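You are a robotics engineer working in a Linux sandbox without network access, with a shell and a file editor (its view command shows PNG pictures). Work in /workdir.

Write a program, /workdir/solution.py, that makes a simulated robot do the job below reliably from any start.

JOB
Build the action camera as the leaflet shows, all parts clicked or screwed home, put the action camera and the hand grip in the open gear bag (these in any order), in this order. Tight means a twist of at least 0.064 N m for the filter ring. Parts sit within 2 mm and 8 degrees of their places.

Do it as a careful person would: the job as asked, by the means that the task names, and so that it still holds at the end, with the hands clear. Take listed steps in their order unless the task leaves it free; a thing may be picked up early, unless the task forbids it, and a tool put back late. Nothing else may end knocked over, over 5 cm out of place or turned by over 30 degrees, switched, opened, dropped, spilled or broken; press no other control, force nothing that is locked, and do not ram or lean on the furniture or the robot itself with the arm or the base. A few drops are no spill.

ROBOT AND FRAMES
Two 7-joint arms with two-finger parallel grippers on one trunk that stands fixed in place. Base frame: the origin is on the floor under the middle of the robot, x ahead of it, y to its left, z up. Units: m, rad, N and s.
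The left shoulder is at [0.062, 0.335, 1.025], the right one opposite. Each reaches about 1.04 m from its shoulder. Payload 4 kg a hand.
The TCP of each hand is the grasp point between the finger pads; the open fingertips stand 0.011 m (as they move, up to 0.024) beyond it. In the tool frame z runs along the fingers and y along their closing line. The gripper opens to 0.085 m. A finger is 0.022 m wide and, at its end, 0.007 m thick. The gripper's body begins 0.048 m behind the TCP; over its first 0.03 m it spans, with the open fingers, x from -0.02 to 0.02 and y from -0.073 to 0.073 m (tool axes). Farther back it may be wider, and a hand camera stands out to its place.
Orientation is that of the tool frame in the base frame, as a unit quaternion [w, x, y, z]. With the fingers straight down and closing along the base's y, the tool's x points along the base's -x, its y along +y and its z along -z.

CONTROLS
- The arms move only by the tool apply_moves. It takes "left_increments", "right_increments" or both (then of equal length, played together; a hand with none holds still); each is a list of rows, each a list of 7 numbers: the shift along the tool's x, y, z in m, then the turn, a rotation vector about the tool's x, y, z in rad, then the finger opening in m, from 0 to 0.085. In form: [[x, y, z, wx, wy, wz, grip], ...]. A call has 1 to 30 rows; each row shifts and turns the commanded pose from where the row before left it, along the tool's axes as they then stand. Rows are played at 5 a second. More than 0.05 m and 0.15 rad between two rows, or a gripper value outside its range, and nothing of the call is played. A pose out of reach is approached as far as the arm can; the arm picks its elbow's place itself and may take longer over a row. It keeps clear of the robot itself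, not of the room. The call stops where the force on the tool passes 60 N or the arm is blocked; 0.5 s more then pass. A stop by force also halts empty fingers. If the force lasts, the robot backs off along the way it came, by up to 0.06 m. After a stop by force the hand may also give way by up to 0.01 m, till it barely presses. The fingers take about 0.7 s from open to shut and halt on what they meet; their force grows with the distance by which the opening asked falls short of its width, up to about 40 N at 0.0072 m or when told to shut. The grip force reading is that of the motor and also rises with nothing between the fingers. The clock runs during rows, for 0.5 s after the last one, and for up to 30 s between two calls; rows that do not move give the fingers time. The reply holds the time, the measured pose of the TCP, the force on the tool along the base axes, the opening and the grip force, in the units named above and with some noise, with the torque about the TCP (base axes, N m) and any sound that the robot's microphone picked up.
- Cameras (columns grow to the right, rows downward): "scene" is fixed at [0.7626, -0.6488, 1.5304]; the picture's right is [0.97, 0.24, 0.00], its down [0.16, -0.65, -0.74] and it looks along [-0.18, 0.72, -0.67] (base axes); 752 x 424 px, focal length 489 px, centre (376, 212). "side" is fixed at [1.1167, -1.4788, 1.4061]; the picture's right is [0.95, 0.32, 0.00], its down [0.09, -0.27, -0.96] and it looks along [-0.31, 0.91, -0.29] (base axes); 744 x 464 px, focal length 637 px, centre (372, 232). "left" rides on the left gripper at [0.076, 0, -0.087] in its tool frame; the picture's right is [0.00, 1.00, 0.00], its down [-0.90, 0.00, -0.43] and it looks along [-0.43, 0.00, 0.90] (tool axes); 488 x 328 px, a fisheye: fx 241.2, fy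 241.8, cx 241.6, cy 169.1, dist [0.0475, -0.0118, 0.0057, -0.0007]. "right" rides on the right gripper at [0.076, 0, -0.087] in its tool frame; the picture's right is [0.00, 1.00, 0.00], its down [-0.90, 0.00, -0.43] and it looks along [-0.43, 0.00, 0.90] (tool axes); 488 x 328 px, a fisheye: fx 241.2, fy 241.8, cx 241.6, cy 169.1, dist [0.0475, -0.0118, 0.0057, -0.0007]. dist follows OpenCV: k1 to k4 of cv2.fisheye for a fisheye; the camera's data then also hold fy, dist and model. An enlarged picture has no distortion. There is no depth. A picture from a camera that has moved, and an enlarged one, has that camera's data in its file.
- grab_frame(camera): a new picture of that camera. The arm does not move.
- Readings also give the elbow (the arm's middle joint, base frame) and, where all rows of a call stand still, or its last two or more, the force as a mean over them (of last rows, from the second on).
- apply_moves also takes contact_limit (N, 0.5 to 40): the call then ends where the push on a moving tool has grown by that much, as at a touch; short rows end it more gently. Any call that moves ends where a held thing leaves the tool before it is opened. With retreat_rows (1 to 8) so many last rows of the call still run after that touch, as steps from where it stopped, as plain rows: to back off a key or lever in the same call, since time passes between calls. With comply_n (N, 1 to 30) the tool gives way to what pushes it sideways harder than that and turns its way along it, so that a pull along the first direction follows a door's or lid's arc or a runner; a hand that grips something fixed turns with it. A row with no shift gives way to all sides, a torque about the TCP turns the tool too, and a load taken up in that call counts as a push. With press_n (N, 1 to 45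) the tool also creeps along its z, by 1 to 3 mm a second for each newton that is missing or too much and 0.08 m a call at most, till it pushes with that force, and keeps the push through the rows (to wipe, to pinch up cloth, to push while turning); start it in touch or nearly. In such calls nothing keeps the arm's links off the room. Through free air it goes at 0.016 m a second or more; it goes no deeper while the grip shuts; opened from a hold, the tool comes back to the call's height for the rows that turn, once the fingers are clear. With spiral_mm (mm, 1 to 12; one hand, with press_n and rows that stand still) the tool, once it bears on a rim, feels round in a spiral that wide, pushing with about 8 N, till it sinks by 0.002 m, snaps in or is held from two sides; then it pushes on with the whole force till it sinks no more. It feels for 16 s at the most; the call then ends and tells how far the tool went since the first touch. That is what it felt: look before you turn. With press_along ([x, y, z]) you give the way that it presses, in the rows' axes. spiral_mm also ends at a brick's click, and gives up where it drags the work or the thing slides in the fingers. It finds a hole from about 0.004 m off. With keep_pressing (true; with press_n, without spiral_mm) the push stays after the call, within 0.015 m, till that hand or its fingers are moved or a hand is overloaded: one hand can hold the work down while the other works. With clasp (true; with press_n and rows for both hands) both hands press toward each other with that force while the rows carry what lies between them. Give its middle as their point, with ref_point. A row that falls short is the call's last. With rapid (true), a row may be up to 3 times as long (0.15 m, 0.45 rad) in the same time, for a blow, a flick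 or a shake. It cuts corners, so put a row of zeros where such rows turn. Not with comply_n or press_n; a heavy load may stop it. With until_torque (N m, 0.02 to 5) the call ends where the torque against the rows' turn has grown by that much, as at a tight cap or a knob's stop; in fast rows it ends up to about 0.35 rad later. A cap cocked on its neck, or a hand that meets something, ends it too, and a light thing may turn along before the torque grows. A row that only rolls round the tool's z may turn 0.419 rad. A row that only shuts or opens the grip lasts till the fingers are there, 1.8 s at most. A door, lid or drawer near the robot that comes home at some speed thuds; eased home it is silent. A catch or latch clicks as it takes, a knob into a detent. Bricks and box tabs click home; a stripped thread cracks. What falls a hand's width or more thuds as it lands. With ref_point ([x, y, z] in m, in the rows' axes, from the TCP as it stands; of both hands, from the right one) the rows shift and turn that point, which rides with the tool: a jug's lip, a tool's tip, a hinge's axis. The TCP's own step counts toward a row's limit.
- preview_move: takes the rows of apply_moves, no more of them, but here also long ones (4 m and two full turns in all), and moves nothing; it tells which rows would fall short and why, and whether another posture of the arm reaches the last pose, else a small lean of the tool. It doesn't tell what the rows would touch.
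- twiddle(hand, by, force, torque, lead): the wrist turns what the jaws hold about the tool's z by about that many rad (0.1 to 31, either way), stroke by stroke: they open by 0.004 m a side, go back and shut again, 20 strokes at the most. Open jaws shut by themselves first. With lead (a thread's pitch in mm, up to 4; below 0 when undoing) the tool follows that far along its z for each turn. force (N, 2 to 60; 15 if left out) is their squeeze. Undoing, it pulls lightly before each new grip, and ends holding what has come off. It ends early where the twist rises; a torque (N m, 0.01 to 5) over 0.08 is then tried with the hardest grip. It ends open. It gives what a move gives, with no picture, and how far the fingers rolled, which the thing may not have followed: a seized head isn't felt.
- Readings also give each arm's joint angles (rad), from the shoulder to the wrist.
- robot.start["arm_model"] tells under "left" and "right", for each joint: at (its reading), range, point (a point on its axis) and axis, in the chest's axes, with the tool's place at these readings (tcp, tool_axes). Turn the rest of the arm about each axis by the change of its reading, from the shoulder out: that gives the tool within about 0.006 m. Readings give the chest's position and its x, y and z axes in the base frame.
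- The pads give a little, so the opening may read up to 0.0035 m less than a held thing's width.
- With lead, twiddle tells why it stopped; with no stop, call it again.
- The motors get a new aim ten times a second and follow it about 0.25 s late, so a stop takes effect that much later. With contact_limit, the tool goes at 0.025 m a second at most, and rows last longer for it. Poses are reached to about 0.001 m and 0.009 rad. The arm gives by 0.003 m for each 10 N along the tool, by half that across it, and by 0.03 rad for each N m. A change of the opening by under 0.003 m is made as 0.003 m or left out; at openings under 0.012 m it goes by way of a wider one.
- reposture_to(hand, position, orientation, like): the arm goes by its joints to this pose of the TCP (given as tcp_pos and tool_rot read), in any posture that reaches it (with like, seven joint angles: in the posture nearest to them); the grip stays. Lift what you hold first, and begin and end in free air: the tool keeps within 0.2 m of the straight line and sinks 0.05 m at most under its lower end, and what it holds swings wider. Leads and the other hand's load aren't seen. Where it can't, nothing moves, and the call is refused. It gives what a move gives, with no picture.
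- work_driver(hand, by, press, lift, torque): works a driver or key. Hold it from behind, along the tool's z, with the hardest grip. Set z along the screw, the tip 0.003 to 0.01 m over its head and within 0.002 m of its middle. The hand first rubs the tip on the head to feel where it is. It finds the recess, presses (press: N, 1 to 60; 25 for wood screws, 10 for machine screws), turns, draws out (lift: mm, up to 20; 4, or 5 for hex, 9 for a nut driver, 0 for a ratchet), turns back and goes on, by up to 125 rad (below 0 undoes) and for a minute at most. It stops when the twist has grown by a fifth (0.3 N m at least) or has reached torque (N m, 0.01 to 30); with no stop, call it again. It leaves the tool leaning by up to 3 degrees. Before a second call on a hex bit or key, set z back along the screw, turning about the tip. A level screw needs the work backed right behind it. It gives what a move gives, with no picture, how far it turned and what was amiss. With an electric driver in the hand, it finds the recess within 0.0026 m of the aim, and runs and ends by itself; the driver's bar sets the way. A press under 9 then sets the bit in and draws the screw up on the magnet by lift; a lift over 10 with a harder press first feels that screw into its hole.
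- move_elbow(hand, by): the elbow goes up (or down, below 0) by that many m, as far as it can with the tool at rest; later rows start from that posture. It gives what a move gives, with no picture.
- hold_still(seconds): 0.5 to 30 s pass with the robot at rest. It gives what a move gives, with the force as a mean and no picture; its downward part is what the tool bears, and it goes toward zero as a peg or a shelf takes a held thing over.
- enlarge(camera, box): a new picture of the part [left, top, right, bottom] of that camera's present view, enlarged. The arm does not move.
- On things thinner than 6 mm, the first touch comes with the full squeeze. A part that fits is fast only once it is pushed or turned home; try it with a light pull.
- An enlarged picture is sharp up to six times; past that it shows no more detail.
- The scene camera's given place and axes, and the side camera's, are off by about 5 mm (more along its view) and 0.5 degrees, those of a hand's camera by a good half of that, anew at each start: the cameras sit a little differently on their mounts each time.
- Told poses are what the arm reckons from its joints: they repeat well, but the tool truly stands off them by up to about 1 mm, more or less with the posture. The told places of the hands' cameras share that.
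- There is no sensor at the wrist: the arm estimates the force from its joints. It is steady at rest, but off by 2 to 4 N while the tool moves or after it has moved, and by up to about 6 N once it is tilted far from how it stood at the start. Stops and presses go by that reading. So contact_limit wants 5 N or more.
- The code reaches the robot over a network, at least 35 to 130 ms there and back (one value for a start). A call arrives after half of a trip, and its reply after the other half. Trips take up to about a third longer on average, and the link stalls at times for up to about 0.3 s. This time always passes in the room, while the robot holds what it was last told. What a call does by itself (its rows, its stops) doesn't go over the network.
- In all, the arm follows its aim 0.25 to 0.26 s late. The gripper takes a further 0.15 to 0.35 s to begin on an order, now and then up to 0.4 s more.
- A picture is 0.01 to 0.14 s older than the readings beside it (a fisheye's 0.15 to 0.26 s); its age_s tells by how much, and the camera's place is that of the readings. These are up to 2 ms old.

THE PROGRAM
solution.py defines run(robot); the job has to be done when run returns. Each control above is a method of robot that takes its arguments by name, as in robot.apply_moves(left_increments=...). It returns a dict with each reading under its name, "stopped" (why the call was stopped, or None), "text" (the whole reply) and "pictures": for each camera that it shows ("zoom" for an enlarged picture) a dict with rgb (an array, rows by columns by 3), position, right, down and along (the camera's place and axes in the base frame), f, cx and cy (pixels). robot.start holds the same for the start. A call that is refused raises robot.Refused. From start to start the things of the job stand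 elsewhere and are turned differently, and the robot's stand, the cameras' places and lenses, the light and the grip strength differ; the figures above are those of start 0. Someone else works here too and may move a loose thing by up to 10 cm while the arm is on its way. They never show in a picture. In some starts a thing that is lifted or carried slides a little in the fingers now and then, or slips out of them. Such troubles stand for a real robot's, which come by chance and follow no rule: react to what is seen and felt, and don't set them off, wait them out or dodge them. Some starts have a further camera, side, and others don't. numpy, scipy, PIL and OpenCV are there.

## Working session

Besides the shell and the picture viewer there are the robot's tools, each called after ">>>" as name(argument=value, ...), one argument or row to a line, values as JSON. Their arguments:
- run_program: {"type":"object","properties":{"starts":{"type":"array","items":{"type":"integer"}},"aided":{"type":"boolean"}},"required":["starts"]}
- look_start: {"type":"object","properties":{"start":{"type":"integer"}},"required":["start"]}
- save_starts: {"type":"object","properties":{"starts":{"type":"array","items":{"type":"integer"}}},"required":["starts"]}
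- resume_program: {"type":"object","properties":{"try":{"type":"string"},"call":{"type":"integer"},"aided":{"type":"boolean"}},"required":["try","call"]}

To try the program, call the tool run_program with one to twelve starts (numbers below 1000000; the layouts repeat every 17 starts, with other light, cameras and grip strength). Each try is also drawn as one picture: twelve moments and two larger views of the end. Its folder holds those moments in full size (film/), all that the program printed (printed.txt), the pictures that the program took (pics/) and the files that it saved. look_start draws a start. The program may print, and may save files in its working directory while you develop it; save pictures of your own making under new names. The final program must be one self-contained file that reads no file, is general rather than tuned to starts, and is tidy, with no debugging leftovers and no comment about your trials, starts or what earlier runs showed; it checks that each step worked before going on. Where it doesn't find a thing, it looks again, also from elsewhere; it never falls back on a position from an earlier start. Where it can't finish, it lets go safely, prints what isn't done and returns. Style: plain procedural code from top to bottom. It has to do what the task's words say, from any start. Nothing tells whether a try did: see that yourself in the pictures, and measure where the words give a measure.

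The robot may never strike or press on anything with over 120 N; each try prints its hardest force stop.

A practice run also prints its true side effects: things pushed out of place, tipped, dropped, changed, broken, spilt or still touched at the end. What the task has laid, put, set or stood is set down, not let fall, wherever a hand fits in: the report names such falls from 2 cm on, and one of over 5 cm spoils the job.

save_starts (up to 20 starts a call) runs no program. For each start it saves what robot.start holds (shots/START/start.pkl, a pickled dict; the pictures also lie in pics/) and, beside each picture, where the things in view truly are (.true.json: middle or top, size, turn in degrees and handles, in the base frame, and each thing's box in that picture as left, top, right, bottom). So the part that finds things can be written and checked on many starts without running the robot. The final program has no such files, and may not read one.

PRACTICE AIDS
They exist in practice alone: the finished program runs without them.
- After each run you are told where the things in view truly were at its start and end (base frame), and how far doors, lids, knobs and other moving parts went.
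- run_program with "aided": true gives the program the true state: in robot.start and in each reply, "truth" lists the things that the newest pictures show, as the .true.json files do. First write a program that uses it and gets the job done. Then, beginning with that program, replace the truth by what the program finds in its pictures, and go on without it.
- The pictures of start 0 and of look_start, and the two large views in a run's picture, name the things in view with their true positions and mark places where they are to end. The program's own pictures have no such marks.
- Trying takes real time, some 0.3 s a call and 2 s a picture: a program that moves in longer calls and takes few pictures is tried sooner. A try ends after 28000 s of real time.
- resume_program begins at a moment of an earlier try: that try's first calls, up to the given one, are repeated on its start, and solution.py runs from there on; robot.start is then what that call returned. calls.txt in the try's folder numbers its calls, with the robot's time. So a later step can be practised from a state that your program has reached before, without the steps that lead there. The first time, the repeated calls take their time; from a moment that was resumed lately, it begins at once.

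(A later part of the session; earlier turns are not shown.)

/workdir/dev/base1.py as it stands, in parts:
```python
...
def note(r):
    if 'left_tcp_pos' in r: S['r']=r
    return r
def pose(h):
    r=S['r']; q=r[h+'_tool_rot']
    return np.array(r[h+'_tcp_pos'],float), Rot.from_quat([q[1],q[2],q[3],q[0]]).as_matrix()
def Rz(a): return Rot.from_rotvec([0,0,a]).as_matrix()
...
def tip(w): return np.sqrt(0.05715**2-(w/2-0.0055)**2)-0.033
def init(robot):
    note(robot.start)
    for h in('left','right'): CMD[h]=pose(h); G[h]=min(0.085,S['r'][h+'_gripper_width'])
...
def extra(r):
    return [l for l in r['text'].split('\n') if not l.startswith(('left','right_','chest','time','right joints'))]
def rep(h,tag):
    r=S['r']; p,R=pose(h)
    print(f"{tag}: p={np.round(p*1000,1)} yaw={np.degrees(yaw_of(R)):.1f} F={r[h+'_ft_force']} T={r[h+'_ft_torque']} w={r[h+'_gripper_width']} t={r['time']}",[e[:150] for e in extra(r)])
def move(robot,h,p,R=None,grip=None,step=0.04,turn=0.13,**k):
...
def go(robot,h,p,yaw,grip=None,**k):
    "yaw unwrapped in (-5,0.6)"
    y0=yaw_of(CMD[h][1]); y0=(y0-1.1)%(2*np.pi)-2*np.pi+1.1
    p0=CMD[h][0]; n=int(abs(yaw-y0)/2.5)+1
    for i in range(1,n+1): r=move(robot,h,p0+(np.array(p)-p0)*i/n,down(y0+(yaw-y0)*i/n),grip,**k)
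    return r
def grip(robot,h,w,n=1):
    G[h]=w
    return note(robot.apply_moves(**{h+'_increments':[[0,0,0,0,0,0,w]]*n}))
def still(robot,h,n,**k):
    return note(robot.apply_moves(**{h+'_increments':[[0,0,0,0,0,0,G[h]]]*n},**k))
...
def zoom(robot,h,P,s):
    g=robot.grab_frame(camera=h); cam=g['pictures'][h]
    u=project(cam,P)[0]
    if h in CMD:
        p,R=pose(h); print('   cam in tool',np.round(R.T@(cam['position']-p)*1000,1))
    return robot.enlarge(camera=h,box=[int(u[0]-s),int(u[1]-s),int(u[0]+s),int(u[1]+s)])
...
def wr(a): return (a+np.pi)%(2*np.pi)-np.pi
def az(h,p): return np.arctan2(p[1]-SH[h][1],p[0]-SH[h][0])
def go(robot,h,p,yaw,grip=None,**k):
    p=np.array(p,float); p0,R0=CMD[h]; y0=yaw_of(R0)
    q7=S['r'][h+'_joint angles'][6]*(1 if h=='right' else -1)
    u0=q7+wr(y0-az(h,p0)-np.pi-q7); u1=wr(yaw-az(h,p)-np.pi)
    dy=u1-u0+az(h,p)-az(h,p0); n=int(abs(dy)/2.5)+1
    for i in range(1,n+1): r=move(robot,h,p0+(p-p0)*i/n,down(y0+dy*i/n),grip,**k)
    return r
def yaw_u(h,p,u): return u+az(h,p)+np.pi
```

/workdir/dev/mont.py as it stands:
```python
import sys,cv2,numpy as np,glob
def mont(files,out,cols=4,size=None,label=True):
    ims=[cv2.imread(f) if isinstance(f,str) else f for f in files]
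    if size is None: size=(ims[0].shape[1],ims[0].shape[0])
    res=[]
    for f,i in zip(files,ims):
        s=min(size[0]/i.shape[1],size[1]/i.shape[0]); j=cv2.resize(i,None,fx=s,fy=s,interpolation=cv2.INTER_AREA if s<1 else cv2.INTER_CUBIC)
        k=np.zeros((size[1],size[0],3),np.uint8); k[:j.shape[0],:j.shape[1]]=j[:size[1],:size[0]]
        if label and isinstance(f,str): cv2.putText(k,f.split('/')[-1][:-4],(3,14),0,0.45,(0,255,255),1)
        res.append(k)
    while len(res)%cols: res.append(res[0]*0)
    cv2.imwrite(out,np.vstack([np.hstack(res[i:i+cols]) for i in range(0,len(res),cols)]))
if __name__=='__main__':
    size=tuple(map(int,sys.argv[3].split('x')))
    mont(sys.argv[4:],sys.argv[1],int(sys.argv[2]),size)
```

>>> resume_program(
  try="runs/006_start4",
  call=91,
  aided=true,
)

```text
start 4: the program ran to its end; ended at 310 s after 37 calls; force stops 0; side effects: none; picture: runs/008_start4/film.png
truly, at the start (base frame, m): action camera middle [0.541, -0.101, 0.756], turned 25.0 degrees; memory card middle [0.541, 0.018, 0.761], turned -45.0 degrees; camera battery middle [0.605, 0.081, 0.752], turned 81.0 degrees; lens module middle [0.63, -0.029, 0.767], turned 55.0 degrees; front cover middle [0.714, -0.17, 0.76], turned -45.0 degrees; filter ring middle [0.626, -0.202, 0.754], turned -45.0 degrees; lens cap middle [0.699, -0.262, 0.754], turned -9.0 degrees; shutter cap middle [0.624, -0.091, 0.753], turned 178.0 degrees; open gear bag middle [0.654, 0.28, 0.794]; hand grip middle [0.393, -0.088, 0.789], turned -30.0 degrees; small work board middle [0.601, -0.106, 0.749], turned -45.0 degrees
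truly, at the end (base frame, m): action camera middle [0.534, -0.084, 0.756], turned 110.0 degrees; lens module middle [0.539, -0.098, 0.771], turned 111.0 degrees; front cover middle [0.534, -0.084, 0.774], turned 111.0 degrees; filter ring middle [0.539, -0.098, 0.786], turned -143.0 degrees; lens cap middle [0.7, -0.262, 0.754], turned -9.0 degrees; shutter cap middle [0.625, -0.09, 0.753], turned 178.0 degrees; open gear bag middle [0.654, 0.28, 0.794]; hand grip middle [0.393, -0.088, 0.789], turned -30.0 degrees; small work board middle [0.602, -0.106, 0.749], turned -45.0 degrees; cabin door lever middle [0.608, 0.624, 1.021], turned to -0.0 degrees (shut 0.0, open 40.0); camera leaflet middle [0.882, 0.041, 0.873], turned -42.0 degrees; cabin door middle [0.404, 0.828, 0.999], turned to 0.0 degrees (shut 0.0, open 100.0)
truly, parts that move: cabin door lever turns from 0 (shut) to 40 (open) degrees: -0 at the start, -0 to -0 on the way, -0 at the end; cabin door turns from 0 (shut) to 100 (open) degrees: 0 at the start, 0 to 0 on the way, 0 at the end
: p=[541.5 -97.7 809.6] yaw=-170.9 F=[-0.2, -0.4, 7.9] T=[0.04, 0.33, 0.05] w=0.0289 t=205.3 []
   base of part at 35.16311046841791
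roll: p=[541.6 -97.8 809.5] yaw=160.5 F=[-1.3, -0.9, 7.2] T=[-0.12, 0.21, -0.11] w=0.0289 t=206.9 []
   base of part at 35.063110468417925
roll: p=[541.8 -97.9 809.4] yaw=132.0 F=[-0.7, -2.2, 10.8] T=[-0.01, 0.2, 0.04] w=0.0289 t=208.4 []
   base of part at 34.96311046841794
roll: p=[541.7 -97.9 809.4] yaw=103.1 F=[0.9, -1.5, 6.4] T=[-0.01, 0.27, -0.03] w=0.0289 t=209.9 []
   base of part at 34.96311046841794
roll: p=[541.7 -98.1 809.3] yaw=74.6 F=[0.3, -1.1, 7.0] T=[0.04, 0.15, 0.06] w=0.0289 t=211.5 []
   base of part at 34.86311046841794
   TRUE action camera {'centre': [0.557, -0.093, 0.756], 'yaw': 19.0, 'tilt': 0, 'foot_top_z': [0.749, 0.763]}
   TRUE filter ring {'centre': [0.542, -0.098, 0.788], 'yaw': 167.0, 'tilt': 0, 'foot_top_z': [0.783, 0.793]}
twiddle: p=[542.3 -97.5 808.9] yaw=90.6 F=[0.8, -0.7, 0.7] T=[0.0, 0.17, 0.02] w=0.0429 t=243.0 ['fingers rolled: 6.004', 'strokes: 3']
: [[1.0, 0.0, 0.0], [0.0, 1.0, 0.0], [0.0, 0.0, 1.0]]
fingers rolled: 6.004
strokes: 3
   TRUE action camera {'centre': [0.547, -0.113, 0.756], 'yaw': -71.0, 'tilt': 0, 'foot_top_z': [0.749, 0.763]}
   TRUE filter ring {'centre': [0.542, -0.099, 0.787], 'yaw': -177.0, 'tilt': 0, 'foot_top_z': [0.782, 0.792]}
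twiddle: p=[540.9 -97.  809.1] yaw=106.5 F=[0.9, -0.1, 3.0] T=[0.0, 0.33, -0.1] w=0.0437 t=275.0 ['fingers rolled: 6.004', 'strokes: 3']
: [[1.0, 0.0, 0.0], [0.0, 1.0, 0.0], [0.0, 0.0, 1.0]]
fingers rolled: 6.004
strokes: 3
   TRUE action camera {'centre': [0.526, -0.097, 0.756], 'yaw': 175.0, 'tilt': 0, 'foot_top_z': [0.749, 0.763]}
   TRUE filter ring {'centre': [0.541, -0.099, 0.787], 'yaw': -160.0, 'tilt': 0, 'foot_top_z': [0.782, 0.792]}
twiddle: p=[539.8 -98.3 808.7] yaw=122.8 F=[0.1, -1.3, 1.1] T=[0.03, 0.03, 0.06] w=0.0426 t=307.5 ['fingers rolled: 6.004', 'strokes: 4']
: [[1.0, 0.0, 0.0], [0.0, 1.0, 0.0], [0.0, 0.0, 1.0]]
fingers rolled: 6.004
strokes: 4
   TRUE action camera {'centre': [0.534, -0.084, 0.756], 'yaw': 110.0, 'tilt': 0, 'foot_top_z': [0.749, 0.763]}
   TRUE filter ring {'centre': [0.539, -0.098, 0.786], 'yaw': -143.0, 'tilt': 0, 'foot_top_z': [0.781, 0.791]}
   cam in tool [ 76.   -1.5 -85.3]
   TRUE action camera {'centre': [0.534, -0.084, 0.756], 'yaw': 110.0, 'tilt': 0, 'foot_top_z': [0.749, 0.763]}
   TRUE filter ring {'centre': [0.539, -0.098, 0.786], 'yaw': -143.0, 'tilt': 0, 'foot_top_z': [0.781, 0.791]}
```

```bash
cd /workdir; d=$(ls -d runs/* | tail -1); cut -c1-400 $d/printed.txt | head -30;  python3 dev/mont.py /tmp/a.png 3 400x400 $d/pics/*zoom.png
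```

```text
gripped filter ring: p=[ 627.  -200.4  775.4] yaw=-137.3 F=[0.5, -0.7, 3.1] T=[-0.07, 0.21, -0.01] w=0.0289 t=190.1 []
   cam in tool [ 76.1   1.2 -85.7]
touch: p=[540.2 -97.4 813.3] yaw=-27.7 F=[0.5, 0.2, 2.8] T=[-0.21, 0.34, 0.05] w=0.0289 t=197.3 ["stopped in row 6 (right hand): the force on the tool changed by as much as was asked; the commanded pose now lies on the row's line, as far along as t"]
   base of part at 38.86311046841795
   cam in tool [ 76.    1.3 -85.6]
roll: p=[540.2 -97.4 809.8] yaw=-56.1 F=[-0.5, -0.2, 6.4] T=[0.05, 0.26, 0.13] w=0.0289 t=198.9 []
   base of part at 35.363110468417894
roll: p=[540.5 -97.1 810. ] yaw=-84.9 F=[-2.4, 0.6, 6.4] T=[-0.12, 0.11, 0.11] w=0.0289 t=200.5 []
   base of part at 35.56311046841798
roll: p=[540.7 -97.1 809.9] yaw=-113.5 F=[-0.8, 0.2, 7.2] T=[-0.09, 0.12, 0.0] w=0.0289 t=202.0 []
   base of part at 35.46311046841788
roll: p=[540.9 -97.4 809.8] yaw=-142.4 F=[-0.1, -1.7, 6.8] T=[0.23, 0.04, 0.01] w=0.0289 t=203.7 []
   base of part at 35.363110468417894
roll: p=[541.5 -97.7 809.6] yaw=-170.9 F=[-0.2, -0.4, 7.9] T=[0.04, 0.33, 0.05] w=0.0289 t=205.3 []
   base of part at 35.16311046841791
roll: p=[541.6 -97.8 809.5] yaw=160.5 F=[-1.3, -0.9, 7.2] T=[-0.12, 0.21, -0.11] w=0.0289 t=206.9 []
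   base of part at 35.063110468417925
roll: p=[541.8 -97.9 809.4] yaw=132.0 F=[-0.7, -2.2, 10.8] T=[-0.01, 0.2, 0.04] w=0.0289 t=208.4 []
   base of part at 34.96311046841794
roll: p=[541.7 -97.9 809.4] yaw=103.1 F=[0.9, -1.5, 6.4] T=[-0.01, 0.27, -0.03] w=0.0289 t=209.9 []
   base of part at 34.96311046841794
roll: p=[541.7 -98.1 809.3] yaw=74.6 F=[0.3, -1.1, 7.0] T=[0.04, 0.15, 0.06] w=0.0289 t=211.5 []
   base of part at 34.86311046841794
   TRUE action camera {'centre': [0.557, -0.093, 0.756], 'yaw': 19.0, 'tilt': 0, 'foot_top_z': [0.749, 0.763]}
   TRUE filter ring {'centre': [0.542, -0.098, 0.788], 'yaw': 167.0, 'tilt': 0, 'foot_top_z': [0.783, 0.793]}
twiddle: p=[542.3 -97.5 808.9] yaw=90.6 F=[0.8, -0.7, 0.7] T=[0.0, 0.17, 0.02] w=0.0429 t=243.0 ['fingers rolled: 6.004', 'strokes: 3']
: [[1.0, 0.0, 0.0], [0.0, 1.0, 0.0], [0.0, 0.0, 1.0]]
fingers rolled: 6.004
strokes: 3
   TRUE action camera {'centre': [0.547, -0.113, 0.756], 'yaw': -71.0, 'tilt': 0, 'foot_top_z': [0.749, 0.763]}
```

View /tmp/a.png

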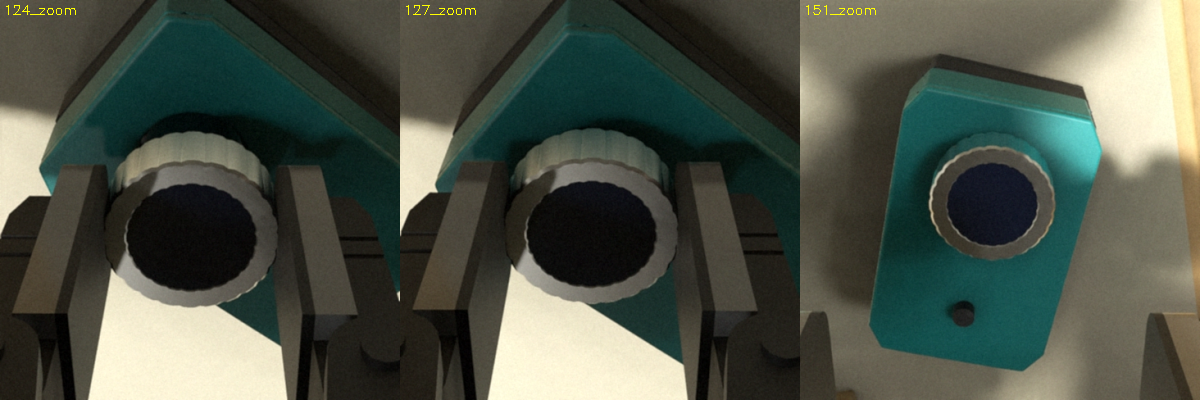

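```bash
cd /workdir; tail -1 runs/008_start4/calls.txt; cat > dev/t6.py <<'E'
def truth(robot):
    r=robot.grab_frame(camera='scene')
    return {t['name']:t for t in r['truth']}
def show(T,*names):
    for n in names:
        if n in T: print('   TRUE',n,{k:v for k,v in T[n].items() if k not in('name','box','size')})
def run(robot):
    robot.start=robot.hold_still(seconds=0.5); init(robot)
    h='right'
    T=truth(robot); c=np.array(T['filter ring']['centre'])
    w=0.029
    p=np.array([c[0],c[1],0.781+0.003+tip(w)])
    for F in (0,8,15,20,30,45):
        go(robot,h,p+[0,0,0.02],yaw_u(h,p,1.6),0.04)
        move(robot,h,p,step=0.01)
        if F: grip(robot,h,0.0); still(robot,h,6,press_n=F)
        rep(h,'grip')
        tz=[];zz=[]
        for i in range(16):
            r=note(robot.apply_moves(right_increments=[[0,0,0,0,0,0.1,G[h]]]*2,**({'press_n':F} if F else {})))
            tz.append(r['right_ft_torque'][2]); zz.append(r['right_tcp_pos'][2])
            if extra(r): print(extra(r))
            if i in (5,10) and F:
                TT=truth(robot); show(TT,'front cover','filter ring')
        print(F,tz,np.mean(tz)); print(zz); rep(h,'end')
        if F: note(robot.apply_moves(**{h+'_increments':[[0,0,-0.00015*F,0,0,0,G[h]]]*3}))
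        rep(h,'relax')
        grip(robot,h,0.04); CMD[h]=pose(h); move(robot,h,CMD[h][0]+[0,0,0.02]); CMD[h]=pose(h)
        T=truth(robot); show(T,'front cover','filter ring')
        if 'filter ring' in T: p[:2]=T['filter ring']['centre'][:2]
E
cat dev/base1.py dev/t6.py > solution.py
```

```text
128 309.8 s grab_frame
```

>>> resume_program(
  try="runs/008_start4",
  call=128,
  aided=true,
)

```text
start 4: the program ran to its end; ended at 481 s after 159 calls; force stops 0; side effects: none; picture: runs/009_start4/film.png
truly, at the start (base frame, m): action camera middle [0.541, -0.101, 0.756], turned 25.0 degrees; memory card middle [0.541, 0.018, 0.761], turned -45.0 degrees; camera battery middle [0.605, 0.081, 0.752], turned 81.0 degrees; lens module middle [0.63, -0.029, 0.767], turned 55.0 degrees; front cover middle [0.714, -0.17, 0.76], turned -45.0 degrees; filter ring middle [0.626, -0.202, 0.754], turned -45.0 degrees; lens cap middle [0.699, -0.262, 0.754], turned -9.0 degrees; shutter cap middle [0.624, -0.091, 0.753], turned 178.0 degrees; open gear bag middle [0.654, 0.28, 0.794]; hand grip middle [0.393, -0.088, 0.789], turned -30.0 degrees; small work board middle [0.601, -0.106, 0.749], turned -45.0 degrees
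truly, at the end (base frame, m): action camera middle [0.568, -0.1, 0.756], turned 12.0 degrees; lens module middle [0.553, -0.104, 0.771], turned 12.0 degrees; front cover middle [0.568, -0.1, 0.774], turned 13.0 degrees; filter ring middle [0.553, -0.104, 0.786], turned 44.0 degrees; lens cap middle [0.7, -0.261, 0.754], turned -9.0 degrees; shutter cap middle [0.625, -0.089, 0.753], turned 178.0 degrees; open gear bag middle [0.654, 0.28, 0.794]; hand grip middle [0.393, -0.088, 0.789], turned -30.0 degrees; small work board middle [0.602, -0.105, 0.749], turned -45.0 degrees; camera leaflet middle [0.882, 0.041, 0.873], turned -42.0 degrees; cabin door lever middle [0.608, 0.624, 1.021], turned to -0.0 degrees (shut 0.0, open 40.0); cabin door middle [0.404, 0.828, 0.999], turned to 0.0 degrees (shut 0.0, open 100.0)
truly, parts that move: cabin door lever turns from 0 (shut) to 40 (open) degrees: -0 at the start, -0 to -0 on the way, -0 at the end; cabin door turns from 0 (shut) to 100 (open) degrees: 0 at the start, 0 to 0 on the way, 0 at the end
] T=[0.25, 0.36, 0.25] w=0.0285 t=432.6 []
   TRUE front cover {'centre': [0.559, -0.11, 0.774], 'yaw': -51.0, 'tilt': 0, 'foot_top_z': [0.763, 0.785]}
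   TRUE filter ring {'centre': [0.549, -0.098, 0.785], 'yaw': -21.0, 'tilt': 0, 'foot_top_z': [0.78, 0.79]}
   TRUE front cover {'centre': [0.547, -0.113, 0.774], 'yaw': -108.0, 'tilt': 0, 'foot_top_z': [0.763, 0.785]}
   TRUE filter ring {'centre': [0.552, -0.098, 0.785], 'yaw': -78.0, 'tilt': 0, 'foot_top_z': [0.78, 0.79]}
30 [0.37, 0.4, 0.28, 0.52, 0.26, 0.46, 0.37, 0.53, 0.35, 0.53, 0.56, 0.45, 0.46, 0.37, 0.57, 0.71] 0.44937499999999997
[0.8037, 0.8036, 0.8033, 0.8034, 0.8035, 0.8036, 0.8035, 0.8035, 0.8034, 0.8034, 0.8033, 0.8034, 0.8034, 0.8034, 0.8034, 0.8034]
end: p=[550.8 -99.1 803.4] yaw=115.6 F=[2.3, -0.5, 31.2] T=[-0.42, 0.76, 0.71] w=0.0285 t=448.4 []
relax: p=[548.  -99.8 803.9] yaw=114.5 F=[5.9, 1.3, 9.5] T=[-0.37, 0.47, 0.17] w=0.0285 t=449.5 []
move off [-2.8  0.4 -4.5] None [0.693, 0.796, 0.435, 1.497, -0.379, 0.932, -1.29]
   TRUE front cover {'centre': [0.533, -0.104, 0.774], 'yaw': -166.0, 'tilt': 0, 'foot_top_z': [0.763, 0.785]}
   TRUE filter ring {'centre': [0.548, -0.1, 0.786], 'yaw': -136.0, 'tilt': 0, 'foot_top_z': [0.781, 0.791]}
grip: p=[ 548.8 -100.3  803.4] yaw=-62.6 F=[-10.3, -6.3, 43.6] T=[-0.39, 0.41, 0.12] w=0.0281 t=462.4 []
   TRUE front cover {'centre': [0.549, -0.084, 0.774], 'yaw': 128.0, 'tilt': 0, 'foot_top_z': [0.762, 0.785]}
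   TRUE filter ring {'centre': [0.559, -0.096, 0.785], 'yaw': 158.0, 'tilt': 0, 'foot_top_z': [0.78, 0.79]}
   TRUE front cover {'centre': [0.567, -0.088, 0.774], 'yaw': 71.0, 'tilt': 1, 'foot_top_z': [0.762, 0.786]}
   TRUE filter ring {'centre': [0.562, -0.102, 0.785], 'yaw': 101.0, 'tilt': 1, 'foot_top_z': [0.78, 0.79]}
45 [0.6, 0.54, 0.63, 0.57, 0.69, 0.56, 0.59, 0.53, 0.41, 0.43, 0.65, 0.6, 0.58, 0.57, 0.53, 0.67] 0.571875
[0.8033, 0.803, 0.8033, 0.803, 0.8032, 0.8032, 0.8031, 0.8032, 0.803, 0.803, 0.8035, 0.803, 0.8029, 0.8031, 0.803, 0.803]
end: p=[ 557.1 -105.9  803. ] yaw=114.8 F=[0.2, -11.5, 50.5] T=[-0.24, 0.93, 0.67] w=0.0285 t=477.6 []
relax: p=[ 552.2 -102.9  803.4] yaw=113.8 F=[3.8, -4.2, 15.2] T=[-0.13, 0.05, 0.29] w=0.0285 t=478.7 []
move off [-3.5  2.6 -7.1] None [0.696, 0.808, 0.452, 1.487, -0.4, 0.939, -1.274]
   TRUE front cover {'centre': [0.568, -0.1, 0.774], 'yaw': 13.0, 'tilt': 0, 'foot_top_z': [0.763, 0.785]}
   TRUE filter ring {'centre': [0.553, -0.104, 0.786], 'yaw': 44.0, 'tilt': 0, 'foot_top_z': [0.781, 0.791]}
```

```bash
cd /workdir; d=$(ls -d runs/* | tail -1); cut -c1-250 $d/printed.txt | head -40
```

```text
grip: p=[539.5 -98.  807. ] yaw=-62.1 F=[0.6, 0.0, 3.0] T=[-0.01, 0.23, 0.1] w=0.0403 t=318.0 []
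0 [0.01, 0.12, 0.12, 0.13, 0.02, 0.02, -0.06, 0.06, 0.1, -0.02, 0.04, 0.04, 0.13, -0.11, 0.1, 0.06] 0.0475
[0.808, 0.8074, 0.808, 0.8079, 0.8076, 0.8075, 0.8076, 0.8079, 0.8075, 0.8076, 0.8077, 0.808, 0.808, 0.8076, 0.8078, 0.8081]
end: p=[539.4 -97.7 808.1] yaw=114.7 F=[0.3, 0.6, 2.2] T=[-0.11, 0.09, 0.06] w=0.0403 t=333.2 []
relax: p=[539.4 -97.7 808.1] yaw=114.7 F=[0.3, 0.6, 2.2] T=[-0.11, 0.09, 0.06] w=0.0403 t=333.2 []
   TRUE front cover {'centre': [0.534, -0.084, 0.774], 'yaw': 111.0, 'tilt': 0, 'foot_top_z': [0.763, 0.785]}
   TRUE filter ring {'centre': [0.539, -0.098, 0.786], 'yaw': -143.0, 'tilt': 0, 'foot_top_z': [0.781, 0.791]}
grip: p=[539.6 -98.1 807.5] yaw=-61.7 F=[-0.8, -0.1, 8.3] T=[-0.14, 0.23, 0.16] w=0.0289 t=345.1 []
   TRUE front cover {'centre': [0.535, -0.084, 0.774], 'yaw': 110.0, 'tilt': 0, 'foot_top_z': [0.763, 0.785]}
   TRUE filter ring {'centre': [0.54, -0.098, 0.786], 'yaw': 149.0, 'tilt': 0, 'foot_top_z': [0.781, 0.791]}
   TRUE front cover {'centre': [0.548, -0.084, 0.774], 'yaw': 64.0, 'tilt': 0, 'foot_top_z': [0.763, 0.785]}
   TRUE filter ring {'centre': [0.541, -0.098, 0.786], 'yaw': 96.0, 'tilt': 0, 'foot_top_z': [0.781, 0.791]}
8 [0.2, 0.06, 0.11, 0.17, 0.05, 0.1, 0.05, 0.17, 0.2, 0.01, 0.2, 0.28, -0.03, 0.2, 0.0, 0.03] 0.1125
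[0.8075, 0.8073, 0.8072, 0.8072, 0.8072, 0.807, 0.8068, 0.8067, 0.8067, 0.8067, 0.8067, 0.8066, 0.8065, 0.8065, 0.8067, 0.8066]
end: p=[541.2 -98.7 806.6] yaw=115.1 F=[-1.2, -3.9, 8.5] T=[0.31, 0.16, 0.03] w=0.0281 t=360.5 []
relax: p=[539.6 -98.4 806.6] yaw=115.0 F=[-0.6, -2.5, 2.7] T=[0.27, 0.04, -0.05] w=0.0281 t=361.7 []
   TRUE front cover {'centre': [0.555, -0.097, 0.774], 'yaw': 7.0, 'tilt': 0, 'foot_top_z': [0.763, 0.785]}
   TRUE filter ring {'centre': [0.54, -0.098, 0.786], 'yaw': 39.0, 'tilt': 0, 'foot_top_z': [0.781, 0.791]}
grip: p=[540.3 -98.1 806.1] yaw=-62.1 F=[-1.9, -1.1, 15.1] T=[-0.31, 0.45, 0.13] w=0.0285 t=374.1 []
   TRUE front cover {'centre': [0.549, -0.11, 0.774], 'yaw': -56.0, 'tilt': 0, 'foot_top_z': [0.763, 0.785]}
   TRUE filter ring {'centre': [0.541, -0.097, 0.785], 'yaw': -24.0, 'tilt': 0, 'foot_top_z': [0.78, 0.79]}
   TRUE front cover {'centre': [0.536, -0.11, 0.774], 'yaw': -112.0, 'tilt': 0, 'foot_top_z': [0.763, 0.785]}
   TRUE filter ring {'centre': [0.543, -0.096, 0.785], 'yaw': -80.0, 'tilt': 0, 'foot_top_z': [0.78, 0.79]}
15 [0.17, 0.26, 0.36, 0.2, 0.27, 0.24, 0.36, 0.19, 0.19, 0.26, 0.19, 0.14, 0.44, 0.23, 0.25, 0.23] 0.24875
[0.8056, 0.8054, 0.8052, 0.8053, 0.8052, 0.8052, 0.8052, 0.8051, 0.8049, 0.8047, 0.8047, 0.8047, 0.8049, 0.8048, 0.8048, 0.8047]
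end: p=[542.3 -96.  804.7] yaw=115.3 F=[-0.2, 1.4, 17.6] T=[-0.2, 0.27, 0.23] w=0.0285 t=389.5 []
relax: p=[541.5 -97.  804.8] yaw=114.7 F=[3.1, 1.9, 5.4] T=[-0.28, 0.2, 0.08] w=0.0285 t=390.6 []
   TRUE front cover {'centre': [0.526, -0.1, 0.774], 'yaw': -169.0, 'tilt': 0, 'foot_top_z': [0.763, 0.785]}
   TRUE filter ring {'centre': [0.541, -0.097, 0.785], 'yaw': -138.0, 'tilt': 0, 'foot_top_z': [0.78, 0.791]}
grip: p=[541.5 -97.3 807.4] yaw=-62.1 F=[-3.4, -4.0, 18.0] T=[0.01, 0.17, 0.01] w=0.0281 t=403.1 []
   TRUE front cover {'centre': [0.535, -0.083, 0.774], 'yaw': 130.0, 'tilt': 0, 'foot_top_z': [0.763, 0.785]}
   TRUE filter ring {'centre': [0.545, -0.095, 0.785], 'yaw': 161.0, 'tilt': 0, 'foot_top_z': [0.78, 0.79]}
   TRUE front cover {'centre': [0.552, -0.082, 0.774], 'yaw': 74.0, 'tilt': 0, 'foot_top_z': [0.763, 0.785]}
   TRUE filter ring {'centre': [0.547, -0.097, 0.785], 'yaw': 105.0, 'tilt': 0, 'foot_top_z': [0.78, 0.79]}
20 [0.27, 0.25, 0.33, 0.19, 0.3, 0.29, 0.33, 0.23, 0.22, 0.21, 0.49, 0.22, 0.37, 0.36, 0.25, 0.33] 0.29
[0.8058, 0.8055, 0.805, 0.8044, 0.8038, 0.8039, 0.8037, 0.8038, 0.8039, 0.8038, 0.8037, 0.8036, 0.8036, 0.8038, 0.8037, 0.8037]
end: p=[544.2 -98.5 803.7] yaw=115.1 F=[-0.4, -2.0, 20.0] T=[-0.26, 0.13, 0.33] w=0.0289 t=418.6 []
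relax: p=[543.7 -98.7 803.9] yaw=114.2 F=[3.6, -0.2, 6.1] T=[-0.08, -0.02, 0.2] w=0.0289 t=419.8 []
move off [-3.2  1.2 -2.9] None [0.695, 0.789, 0.421, 1.497, -0.36, 0.939, -1.314]
   TRUE front cover {'centre': [0.559, -0.096, 0.774], 'yaw': 15.0, 'tilt': 0, 'foot_top_z': [0.763, 0.785]}
```

```bash
cd /workdir; tail -1 runs/009_start4/calls.txt; cat > dev/t7.py <<'E'
def truth(robot):
    r=robot.grab_frame(camera='scene')
    return {t['name']:t for t in r['truth']}
def show(T,*names):
    for n in names:
        if n in T: print('   TRUE',n,{k:v for k,v in T[n].items() if k not in('name','box','size')})
def best(h,p,yaw):
    u=wr(yaw-az(h,p)-np.pi)
    return yaw if abs(u)<np.pi/2 else yaw+np.pi
def run(robot):
    robot.start=robot.hold_still(seconds=0.5); init(robot)
    h='right'
    go(robot,h,[0.45,-0.2,0.95],-2.5)
    T=truth(robot)
    for name,w,gz,bx,bz,yaw in [('lens cap',0.036,0.003,-0.0155,0.042,-2.4),('shutter cap',0.014,0.003,0.0205,0.037,-2.4)]:
        B=np.array(T['action camera']['centre']); B[2]=0.749; by=np.radians(T['front cover']['yaw'])
        c=np.array(T[name]['centre'])
        p=np.array([c[0],c[1],T[name]['foot_top_z'][0]+gz+tip(w)])
        go(robot,h,[p[0],p[1],0.87],yaw,w+0.02)
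        move(robot,h,p+[0,0,0.025]); move(robot,h,p,step=0.01); grip(robot,h,0.0); rep(h,'gripped '+name)
        move(robot,h,p+[0,0,0.06])
        q=B+Rz(by)@[bx,0,bz+gz+tip(w)]
        go(robot,h,[q[0],q[1],p[2]+0.06],best(h,q,by))
        move(robot,h,q+[0,0,0.004],step=0.01)
        zoom(robot,h,pose(h)[0]+[0,0,-0.03],60)
        move(robot,h,q-[0,0,0.03],step=0.002,contact_limit=6)
        rep(h,'touch'); print('   base of part at',(pose(h)[0][2]-gz-tip(w)-0.749)*1000)
        for f in (6,10,15,20,25):
            r=still(robot,h,6,press_n=f)
            rep(h,'press %d'%f); print('   base of part at',(pose(h)[0][2]-gz-tip(w)-0.749)*1000)
            if 'heard' in r['text']: break
        zoom(robot,h,pose(h)[0]+[0,0,-0.03],60)
        note(robot.apply_moves(**{h+'_increments':[[0,0,-0.00015*f,0,0,0,G[h]]]*3}))
        rep(h,'relax')
        grip(robot,h,w+0.008); CMD[h]=pose(h); move(robot,h,pose(h)[0]+[0,0,0.06]); CMD[h]=pose(h)
        zoom(robot,h,q-[0,0,0.03],60)
        T2=truth(robot); show(T2,'action camera',name); T.update(T2)
    go(robot,h,[0.4,-0.35,1.0],-2.5)
    h='left'
    go(robot,h,[0.6,0.3,1.0],yaw_u(h,[0.6,0.3],2.3),0.085); robot.grab_frame(camera=h)
    zoom(robot,h,[0.654,0.28,0.8],120)
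    go(robot,h,[0.58,0.28,1.0],yaw_u(h,[0.6,0.3],0.5),0.085); robot.grab_frame(camera=h)
    zoom(robot,h,[0.654,0.28,0.8],120)
    zoom(robot,'side',[0.58,0.28,1.1],90)
    zoom(robot,'scene',[0.4,-0.35,1.1],130)
    zoom(robot,'side',[0.4,-0.35,1.1],90)
E
cat dev/base1.py dev/t7.py > solution.py
```

```text
287 481.1 s grab_frame
```

>>> resume_program(
  try="runs/009_start4",
  call=287,
  aided=true,
)

```text
start 4: the program crashed; ended at 551 s after 60 calls; force stops 0; side effects: none; picture: runs/010_start4/film.png
truly, at the start (base frame, m): action camera middle [0.541, -0.101, 0.756], turned 25.0 degrees; memory card middle [0.541, 0.018, 0.761], turned -45.0 degrees; camera battery middle [0.605, 0.081, 0.752], turned 81.0 degrees; lens module middle [0.63, -0.029, 0.767], turned 55.0 degrees; front cover middle [0.714, -0.17, 0.76], turned -45.0 degrees; filter ring middle [0.626, -0.202, 0.754], turned -45.0 degrees; lens cap middle [0.699, -0.262, 0.754], turned -9.0 degrees; shutter cap middle [0.624, -0.091, 0.753], turned 178.0 degrees; open gear bag middle [0.654, 0.28, 0.794]; hand grip middle [0.393, -0.088, 0.789], turned -30.0 degrees; small work board middle [0.601, -0.106, 0.749], turned -45.0 degrees
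truly, at the end (base frame, m): action camera middle [0.564, -0.101, 0.756], turned 13.0 degrees; front cover middle [0.564, -0.101, 0.774], turned 14.0 degrees; filter ring middle [0.549, -0.105, 0.786], turned 45.0 degrees; lens cap middle [0.549, -0.105, 0.79], turned -36.0 degrees; shutter cap middle [0.592, -0.093, 0.785], turned 149.0 degrees; open gear bag middle [0.654, 0.28, 0.794]; hand grip middle [0.393, -0.088, 0.789], turned -30.0 degrees; cabin door lever middle [0.608, 0.624, 1.021], turned to -0.0 degrees (shut 0.0, open 40.0); small work board middle [0.602, -0.105, 0.749], turned -45.0 degrees; camera leaflet middle [0.882, 0.041, 0.873], turned -42.0 degrees
truly, parts that move: cabin door lever turns from 0 (shut) to 40 (open) degrees: -0 at the start, -0 to -0 on the way, -0 at the end; cabin door turns from 0 (shut) to 100 (open) degrees: 0 at the start, 0 to 0 on the way, 0 at the end
cap: p=[623.3 -89.4 776.2] yaw=-137.8 F=[-0.2, -2.3, 5.0] T=[0.22, 0.15, 0.11] w=0.0137 t=517.1 []
move off [-2.2 -0.6 -1. ] None [0.414, 0.906, 0.026, 1.126, -0.023, 1.114, 0.351]
   cam in tool [ 77.5  -0.8 -85.5]
touch: p=[589.9 -94.1 812.6] yaw=-166.7 F=[0.4, -0.8, 3.7] T=[0.11, 0.23, 0.07] w=0.0137 t=522.2 ["stopped in row 6 (right hand): the force on the tool changed by as much as was asked; the commanded pose now lies on the row's line, as far along as t"]
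   base of part at 36.469688430746274
press 6: p=[589.9 -94.2 812.6] yaw=-166.7 F=[0.5, -0.8, 6.4] T=[0.11, 0.22, 0.06] w=0.0137 t=523.9 []
   base of part at 36.469688430746274
press 10: p=[590.1 -94.1 812.5] yaw=-166.7 F=[0.4, -1.3, 10.5] T=[0.08, 0.24, 0.06] w=0.0137 t=525.6 []
   base of part at 36.36968843074628
press 15: p=[591.4 -93.6 812.4] yaw=-166.7 F=[-0.4, -1.5, 14.9] T=[0.08, 0.26, 0.06] w=0.0137 t=527.4 []
   base of part at 36.26968843074629
press 20: p=[593.5 -93.1 808.8] yaw=-167.3 F=[0.5, -1.0, 18.2] T=[-0.04, -0.03, 0.11] w=0.0137 t=529.3 []
   base of part at 32.66968843074625
press 25: p=[594.  -92.3 807.7] yaw=-167.1 F=[-0.7, -1.1, 21.7] T=[-0.02, -0.06, 0.08] w=0.0137 t=531.1 []
   base of part at 31.569688430746258
   cam in tool [ 77.1  -0.8 -85.2]
relax: p=[590.8 -93.2 806.5] yaw=-167.3 F=[2.2, 1.9, 5.8] T=[-0.23, -0.03, 0.03] w=0.0137 t=532.3 []
   cam in tool [ 77.8  -0.7 -85.3]
   TRUE action camera {'centre': [0.564, -0.101, 0.756], 'yaw': 13.0, 'tilt': 0, 'foot_top_z': [0.749, 0.763]}
   TRUE shutter cap {'centre': [0.592, -0.093, 0.785], 'yaw': 149.0, 'tilt': 0, 'foot_top_z': [0.78, 0.789]}
   cam in tool [ 76.3   0.9 -86.6]
   cam in tool [ 77.5  -0.4 -86.5]
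Traceback (most recent call last):
  File "solution.py", line 121, in run
    zoom(robot,h,[0.654,0.28,0.8],120)
    ~~~~^^^^^^^^^^^^^^^^^^^^^^^^^^^^^^
  File "solution.py", line 67, in zoom
    return robot.enlarge(camera=h,box=[int(u[0]-s),int(u[1]-s),int(u[0]+s),int(u[1]+s)])
           ~~~~~~~~~~~~~^^^^^^^^^^^^^^^^^^^^^^^^^^^^^^^^^^^^^^^^^^^^^^^^^^^^^^^^^^^^^^^^
Refused: -50 is not a number from 0 to 328
```

```bash
cd /workdir; d=$(ls -d runs/* | tail -1); cut -c1-200 $d/printed.txt | head -14;python3 dev/mont.py /tmp/a.png 4 440x400 $d/pics/*zoom.png $(ls $d/pics/*left.png | tail -1)
```

```text
move off [-0.5 -1.1 -1.7] None [0.112, 0.958, 0.024, 0.901, -0.023, 1.293, 0.646]
gripped lens cap: p=[ 699.6 -260.1  775.5] yaw=-137.7 F=[0.2, 0.1, 4.3] T=[-0.01, -0.06, 0.07] w=0.0353 t=491.4 []
   cam in tool [ 77.4  -0.7 -85.7]
touch: p=[ 553.5 -103.1  811.8] yaw=-166.8 F=[0.0, -0.9, 3.3] T=[0.04, 0.28, 0.05] w=0.0353 t=497.8 ["stopped in row 9 (right hand): the force on the tool changed by as much as was asked; the commande
   base of part at 37.033769178830056
press 6: p=[ 553.4 -103.1  811.6] yaw=-166.8 F=[0.8, -0.4, 5.9] T=[0.0, 0.39, 0.09] w=0.0353 t=499.6 []
   base of part at 36.83376917883008
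press 10: p=[ 553.7 -103.1  811.4] yaw=-166.8 F=[0.6, -0.9, 10.3] T=[0.03, 0.43, 0.09] w=0.0353 t=501.3 []
   base of part at 36.6337691788301
press 15: p=[ 554.  -102.7  811.3] yaw=-166.8 F=[-0.8, -1.5, 13.8] T=[-0.03, 0.37, 0.1] w=0.0353 t=503.1 []
   base of part at 36.53376917883011
press 20: p=[ 554.5 -102.2  811. ] yaw=-166.8 F=[-0.9, -1.5, 18.6] T=[-0.05, 0.35, 0.15] w=0.0353 t=504.8 []
   base of part at 36.233769178830144
press 25: p=[ 555.1 -101.8  810.6] yaw=-166.8 F=[-2.3, -2.0, 24.7] T=[-0.07, 0.3, 0.13] w=0.0353 t=506.5 []
```

View /tmp/a.png

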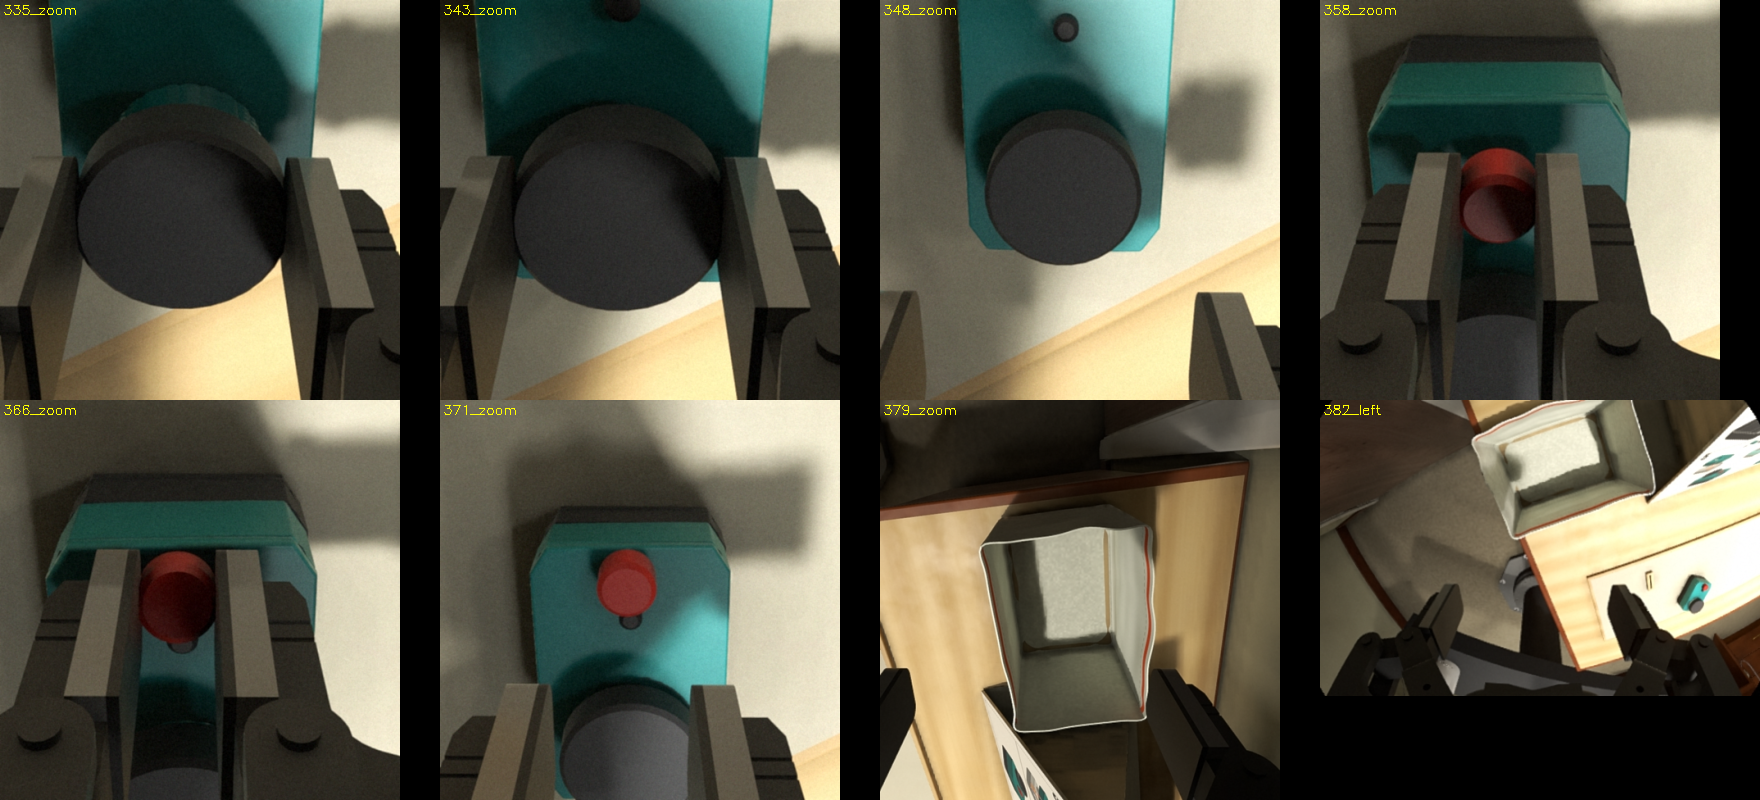

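```bash
cd /workdir; sed -n 14,24p runs/010_start4/printed.txt | cut -c1-200
python3 - <<'E'
s=open('dev/t7.py').read()
s=s.replace("move(robot,h,q+[0,0,0.004],step=0.01)\n","move(robot,h,q+[0,0,0.004],step=0.01); settle(robot,h,q+[0,0,0.004])\n")
s=s.replace("move(robot,h,p+[0,0,0.025]); move","move(robot,h,p+[0,0,0.025]); settle(robot,h,p+[0,0,0.025]); move")
s=s.replace("move(robot,h,p,step=0.01)","move(robot,h,CMD[h][0]-[0,0,0.025],step=0.01)")
s=s.replace("move(robot,h,q-[0,0,0.03],step=0.002,contact_limit=6)","move(robot,h,CMD[h][0]-[0,0,0.03],step=0.002,contact_limit=6)")
s=s.replace("(6,10,15,20,25)","(6,10,15,20,25,32,40,45)")
s=s.replace("zoom(robot,h,[0.654,0.28,0.8],120)","pass")
s=s.replace("def run(robot):","""def settle(robot,h,p):
    for i in range(3):
        e=p-pose(h)[0]
        if np.linalg.norm(e[:2])<0.0005: break
        c=CMD[h][0]+e*0.8; R=CMD[h][1]; move(robot,h,c); CMD[h]=(c,R)
    print('settled',(p-pose(h)[0])*1000)
def run(robot):""")
open('dev/t7.py','w').write(s)
s=open('dev/base1.py').read()
s=s.replace("return robot.enlarge(camera=h,box=[int(u[0]-s),int(u[1]-s),int(u[0]+s),int(u[1]+s)])","H,W=cam['rgb'].shape[:2]; u=np.clip(u,s,[W-s,H-s])\n    return robot.enlarge(camera=h,box=[int(u[0]-s),int(u[1]-s),int(u[0]+s),int(u[1]+s)])")
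open('dev/base1.py','w').write(s)
E
cat dev/base1.py dev/t7.py > solution.py
```

```text
press 25: p=[ 555.1 -101.8  810.6] yaw=-166.8 F=[-2.3, -2.0, 24.7] T=[-0.07, 0.3, 0.13] w=0.0353 t=506.5 []
   base of part at 35.833769178830075
   cam in tool [ 77.5  -0.9 -85.7]
relax: p=[ 554.4 -102.3  811. ] yaw=-166.8 F=[2.2, 0.6, 5.5] T=[0.05, 0.12, 0.12] w=0.0353 t=507.8 []
move off [-1.5 -0.6 -1.4] None [0.522, 0.709, 0.164, 1.422, -0.129, 1.016, -0.099]
   cam in tool [ 77.7  -0.9 -85.5]
   TRUE action camera {'centre': [0.569, -0.099, 0.756], 'yaw': 12.0, 'tilt': 0, 'foot_top_z': [0.749, 0.763]}
   TRUE lens cap {'centre': [0.554, -0.103, 0.79], 'yaw': -37.0, 'tilt': 0, 'foot_top_z': [0.785, 0.795]}
move off [2.1 0.2 0.1] None [0.414, 0.956, 0.03, 1.136, -0.03, 1.052, 0.356]
gripped shutter cap: p=[623.3 -89.4 776.2] yaw=-137.8 F=[-0.2, -2.3, 5.0] T=[0.22, 0.15, 0.11] w=0.0137 t=517.1 []
move off [-2.2 -0.6 -1. ] None [0.414, 0.906, 0.026, 1.126, -0.023, 1.114, 0.351]
```

>>> resume_program(
  try="runs/009_start4",
  call=287,
  aided=true,
)

```text
start 4: the program ran to its end; ended at 565 s after 75 calls; force stops 0; side effects: none; picture: runs/011_start4/film.png
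truly, at the start (base frame, m): action camera middle [0.541, -0.101, 0.756], turned 25.0 degrees; memory card middle [0.541, 0.018, 0.761], turned -45.0 degrees; camera battery middle [0.605, 0.081, 0.752], turned 81.0 degrees; lens module middle [0.63, -0.029, 0.767], turned 55.0 degrees; front cover middle [0.714, -0.17, 0.76], turned -45.0 degrees; filter ring middle [0.626, -0.202, 0.754], turned -45.0 degrees; lens cap middle [0.699, -0.262, 0.754], turned -9.0 degrees; shutter cap middle [0.624, -0.091, 0.753], turned 178.0 degrees; open gear bag middle [0.654, 0.28, 0.794]; hand grip middle [0.393, -0.088, 0.789], turned -30.0 degrees; small work board middle [0.601, -0.106, 0.749], turned -45.0 degrees
truly, at the end (base frame, m): action camera middle [0.532, -0.133, 0.756], turned 4.0 degrees; front cover middle [0.532, -0.133, 0.774], turned 5.0 degrees; lens cap middle [0.516, -0.135, 0.789], turned -43.0 degrees; shutter cap middle [0.621, -0.084, 0.753], turned 180.0 degrees; open gear bag middle [0.654, 0.28, 0.794]; hand grip middle [0.393, -0.088, 0.789], turned -30.0 degrees; cabin door lever middle [0.608, 0.624, 1.021], turned to -0.0 degrees (shut 0.0, open 40.0); small work board middle [0.602, -0.105, 0.749], turned -45.0 degrees; camera leaflet middle [0.882, 0.041, 0.873], turned -42.0 degrees
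truly, parts that move: cabin door lever turns from 0 (shut) to 40 (open) degrees: -0 at the start, -0 to -0 on the way, -0 at the end; cabin door turns from 0 (shut) to 100 (open) degrees: 0 at the start, 0 to 0 on the way, 0 at the end
1.1  1.8] None [0.41, 0.955, 0.024, 1.134, -0.023, 1.059, 0.351]
move off [-0.3  0.4  2.1] None [0.412, 0.955, 0.023, 1.138, -0.024, 1.056, 0.349]
move off [-0.4  1.   2.9] None [0.41, 0.955, 0.021, 1.138, -0.026, 1.054, 0.351]
settled [ 0.1    -0.8    -1.0697]
gripped shutter cap: p=[628.6 -91.1 780.6] yaw=-138.2 F=[1.5, -2.8, 14.8] T=[-0.23, 0.05, 0.11] w=0.0 t=521.8 []
move off [-1.8  0.4 -2.7] None [0.412, 0.909, 0.021, 1.124, -0.017, 1.11, 0.342]
move off [1.  1.3 3.4] None [0.485, 0.829, 0.136, 1.279, -0.122, 1.04, -0.103]
move off [-0.3 -2.6 -2.9] None [0.478, 0.86, 0.131, 1.306, -0.124, 0.988, -0.093]
settled [ 0.2746  0.0115 -0.2697]
   cam in tool [ 77.4  -0.6 -85.4]
touch: p=[589.3 -94.6 786.2] yaw=-166.7 F=[1.1, 0.5, 3.1] T=[-0.22, 0.18, -0.02] w=0.0 t=530.5 []
   base of part at 10.069688430746293
press 6: p=[589.2 -94.4 780.5] yaw=-166.7 F=[-0.5, 0.9, 2.8] T=[-0.29, 0.04, 0.08] w=0.0 t=532.3 []
   base of part at 4.369688430746255
press 10: p=[589.6 -94.5 772.8] yaw=-166.7 F=[-1.1, -0.2, 9.1] T=[-0.11, 0.16, 0.11] w=0.0 t=534.0 []
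   base of part at -3.3303115692536744
press 15: p=[589.6 -94.5 772.7] yaw=-166.7 F=[-3.2, -1.4, 15.6] T=[-0.14, 0.24, 0.11] w=0.0 t=535.7 []
   base of part at -3.4303115692536634
press 20: p=[589.6 -94.5 772.7] yaw=-166.7 F=[-5.0, -2.3, 20.4] T=[-0.15, 0.29, 0.12] w=0.0 t=537.5 []
   base of part at -3.4303115692536634
press 25: p=[589.5 -94.5 772.7] yaw=-166.7 F=[-6.7, -3.0, 25.4] T=[-0.19, 0.35, 0.09] w=0.0 t=539.2 []
   base of part at -3.4303115692536634
press 32: p=[589.5 -94.5 772.7] yaw=-166.7 F=[-9.1, -4.3, 31.9] T=[-0.2, 0.41, 0.11] w=0.0 t=541.0 []
   base of part at -3.4303115692536634
press 40: p=[589.5 -94.5 772.7] yaw=-166.7 F=[-12.1, -5.7, 40.0] T=[-0.25, 0.49, 0.12] w=0.0 t=542.7 []
   base of part at -3.4303115692536634
press 45: p=[589.5 -94.5 772.7] yaw=-166.7 F=[-13.9, -6.6, 45.1] T=[-0.25, 0.55, 0.11] w=0.0 t=544.5 []
   base of part at -3.4303115692536634
   cam in tool [ 77.7  -0.8 -85.3]
relax: p=[589.9 -94.5 772.8] yaw=-166.7 F=[0.2, 0.1, 11.4] T=[-0.21, 0.3, 0.08] w=0.0 t=545.7 []
move off [-0.7 -0.6 -5. ] None [0.478, 0.838, 0.124, 1.3, -0.113, 1.007, -0.103]
   cam in tool [ 77.7  -0.7 -85.4]
   TRUE action camera {'centre': [0.532, -0.133, 0.756], 'yaw': 4.0, 'tilt': 0, 'foot_top_z': [0.749, 0.763]}
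   TRUE shutter cap {'centre': [0.621, -0.084, 0.753], 'yaw': 180.0, 'tilt': 0, 'foot_top_z': [0.749, 0.758]}
move off [1.8 3.  1.4] None [0.037, 0.133, 0.096, 1.868, -0.007, 1.143, 0.703]
```

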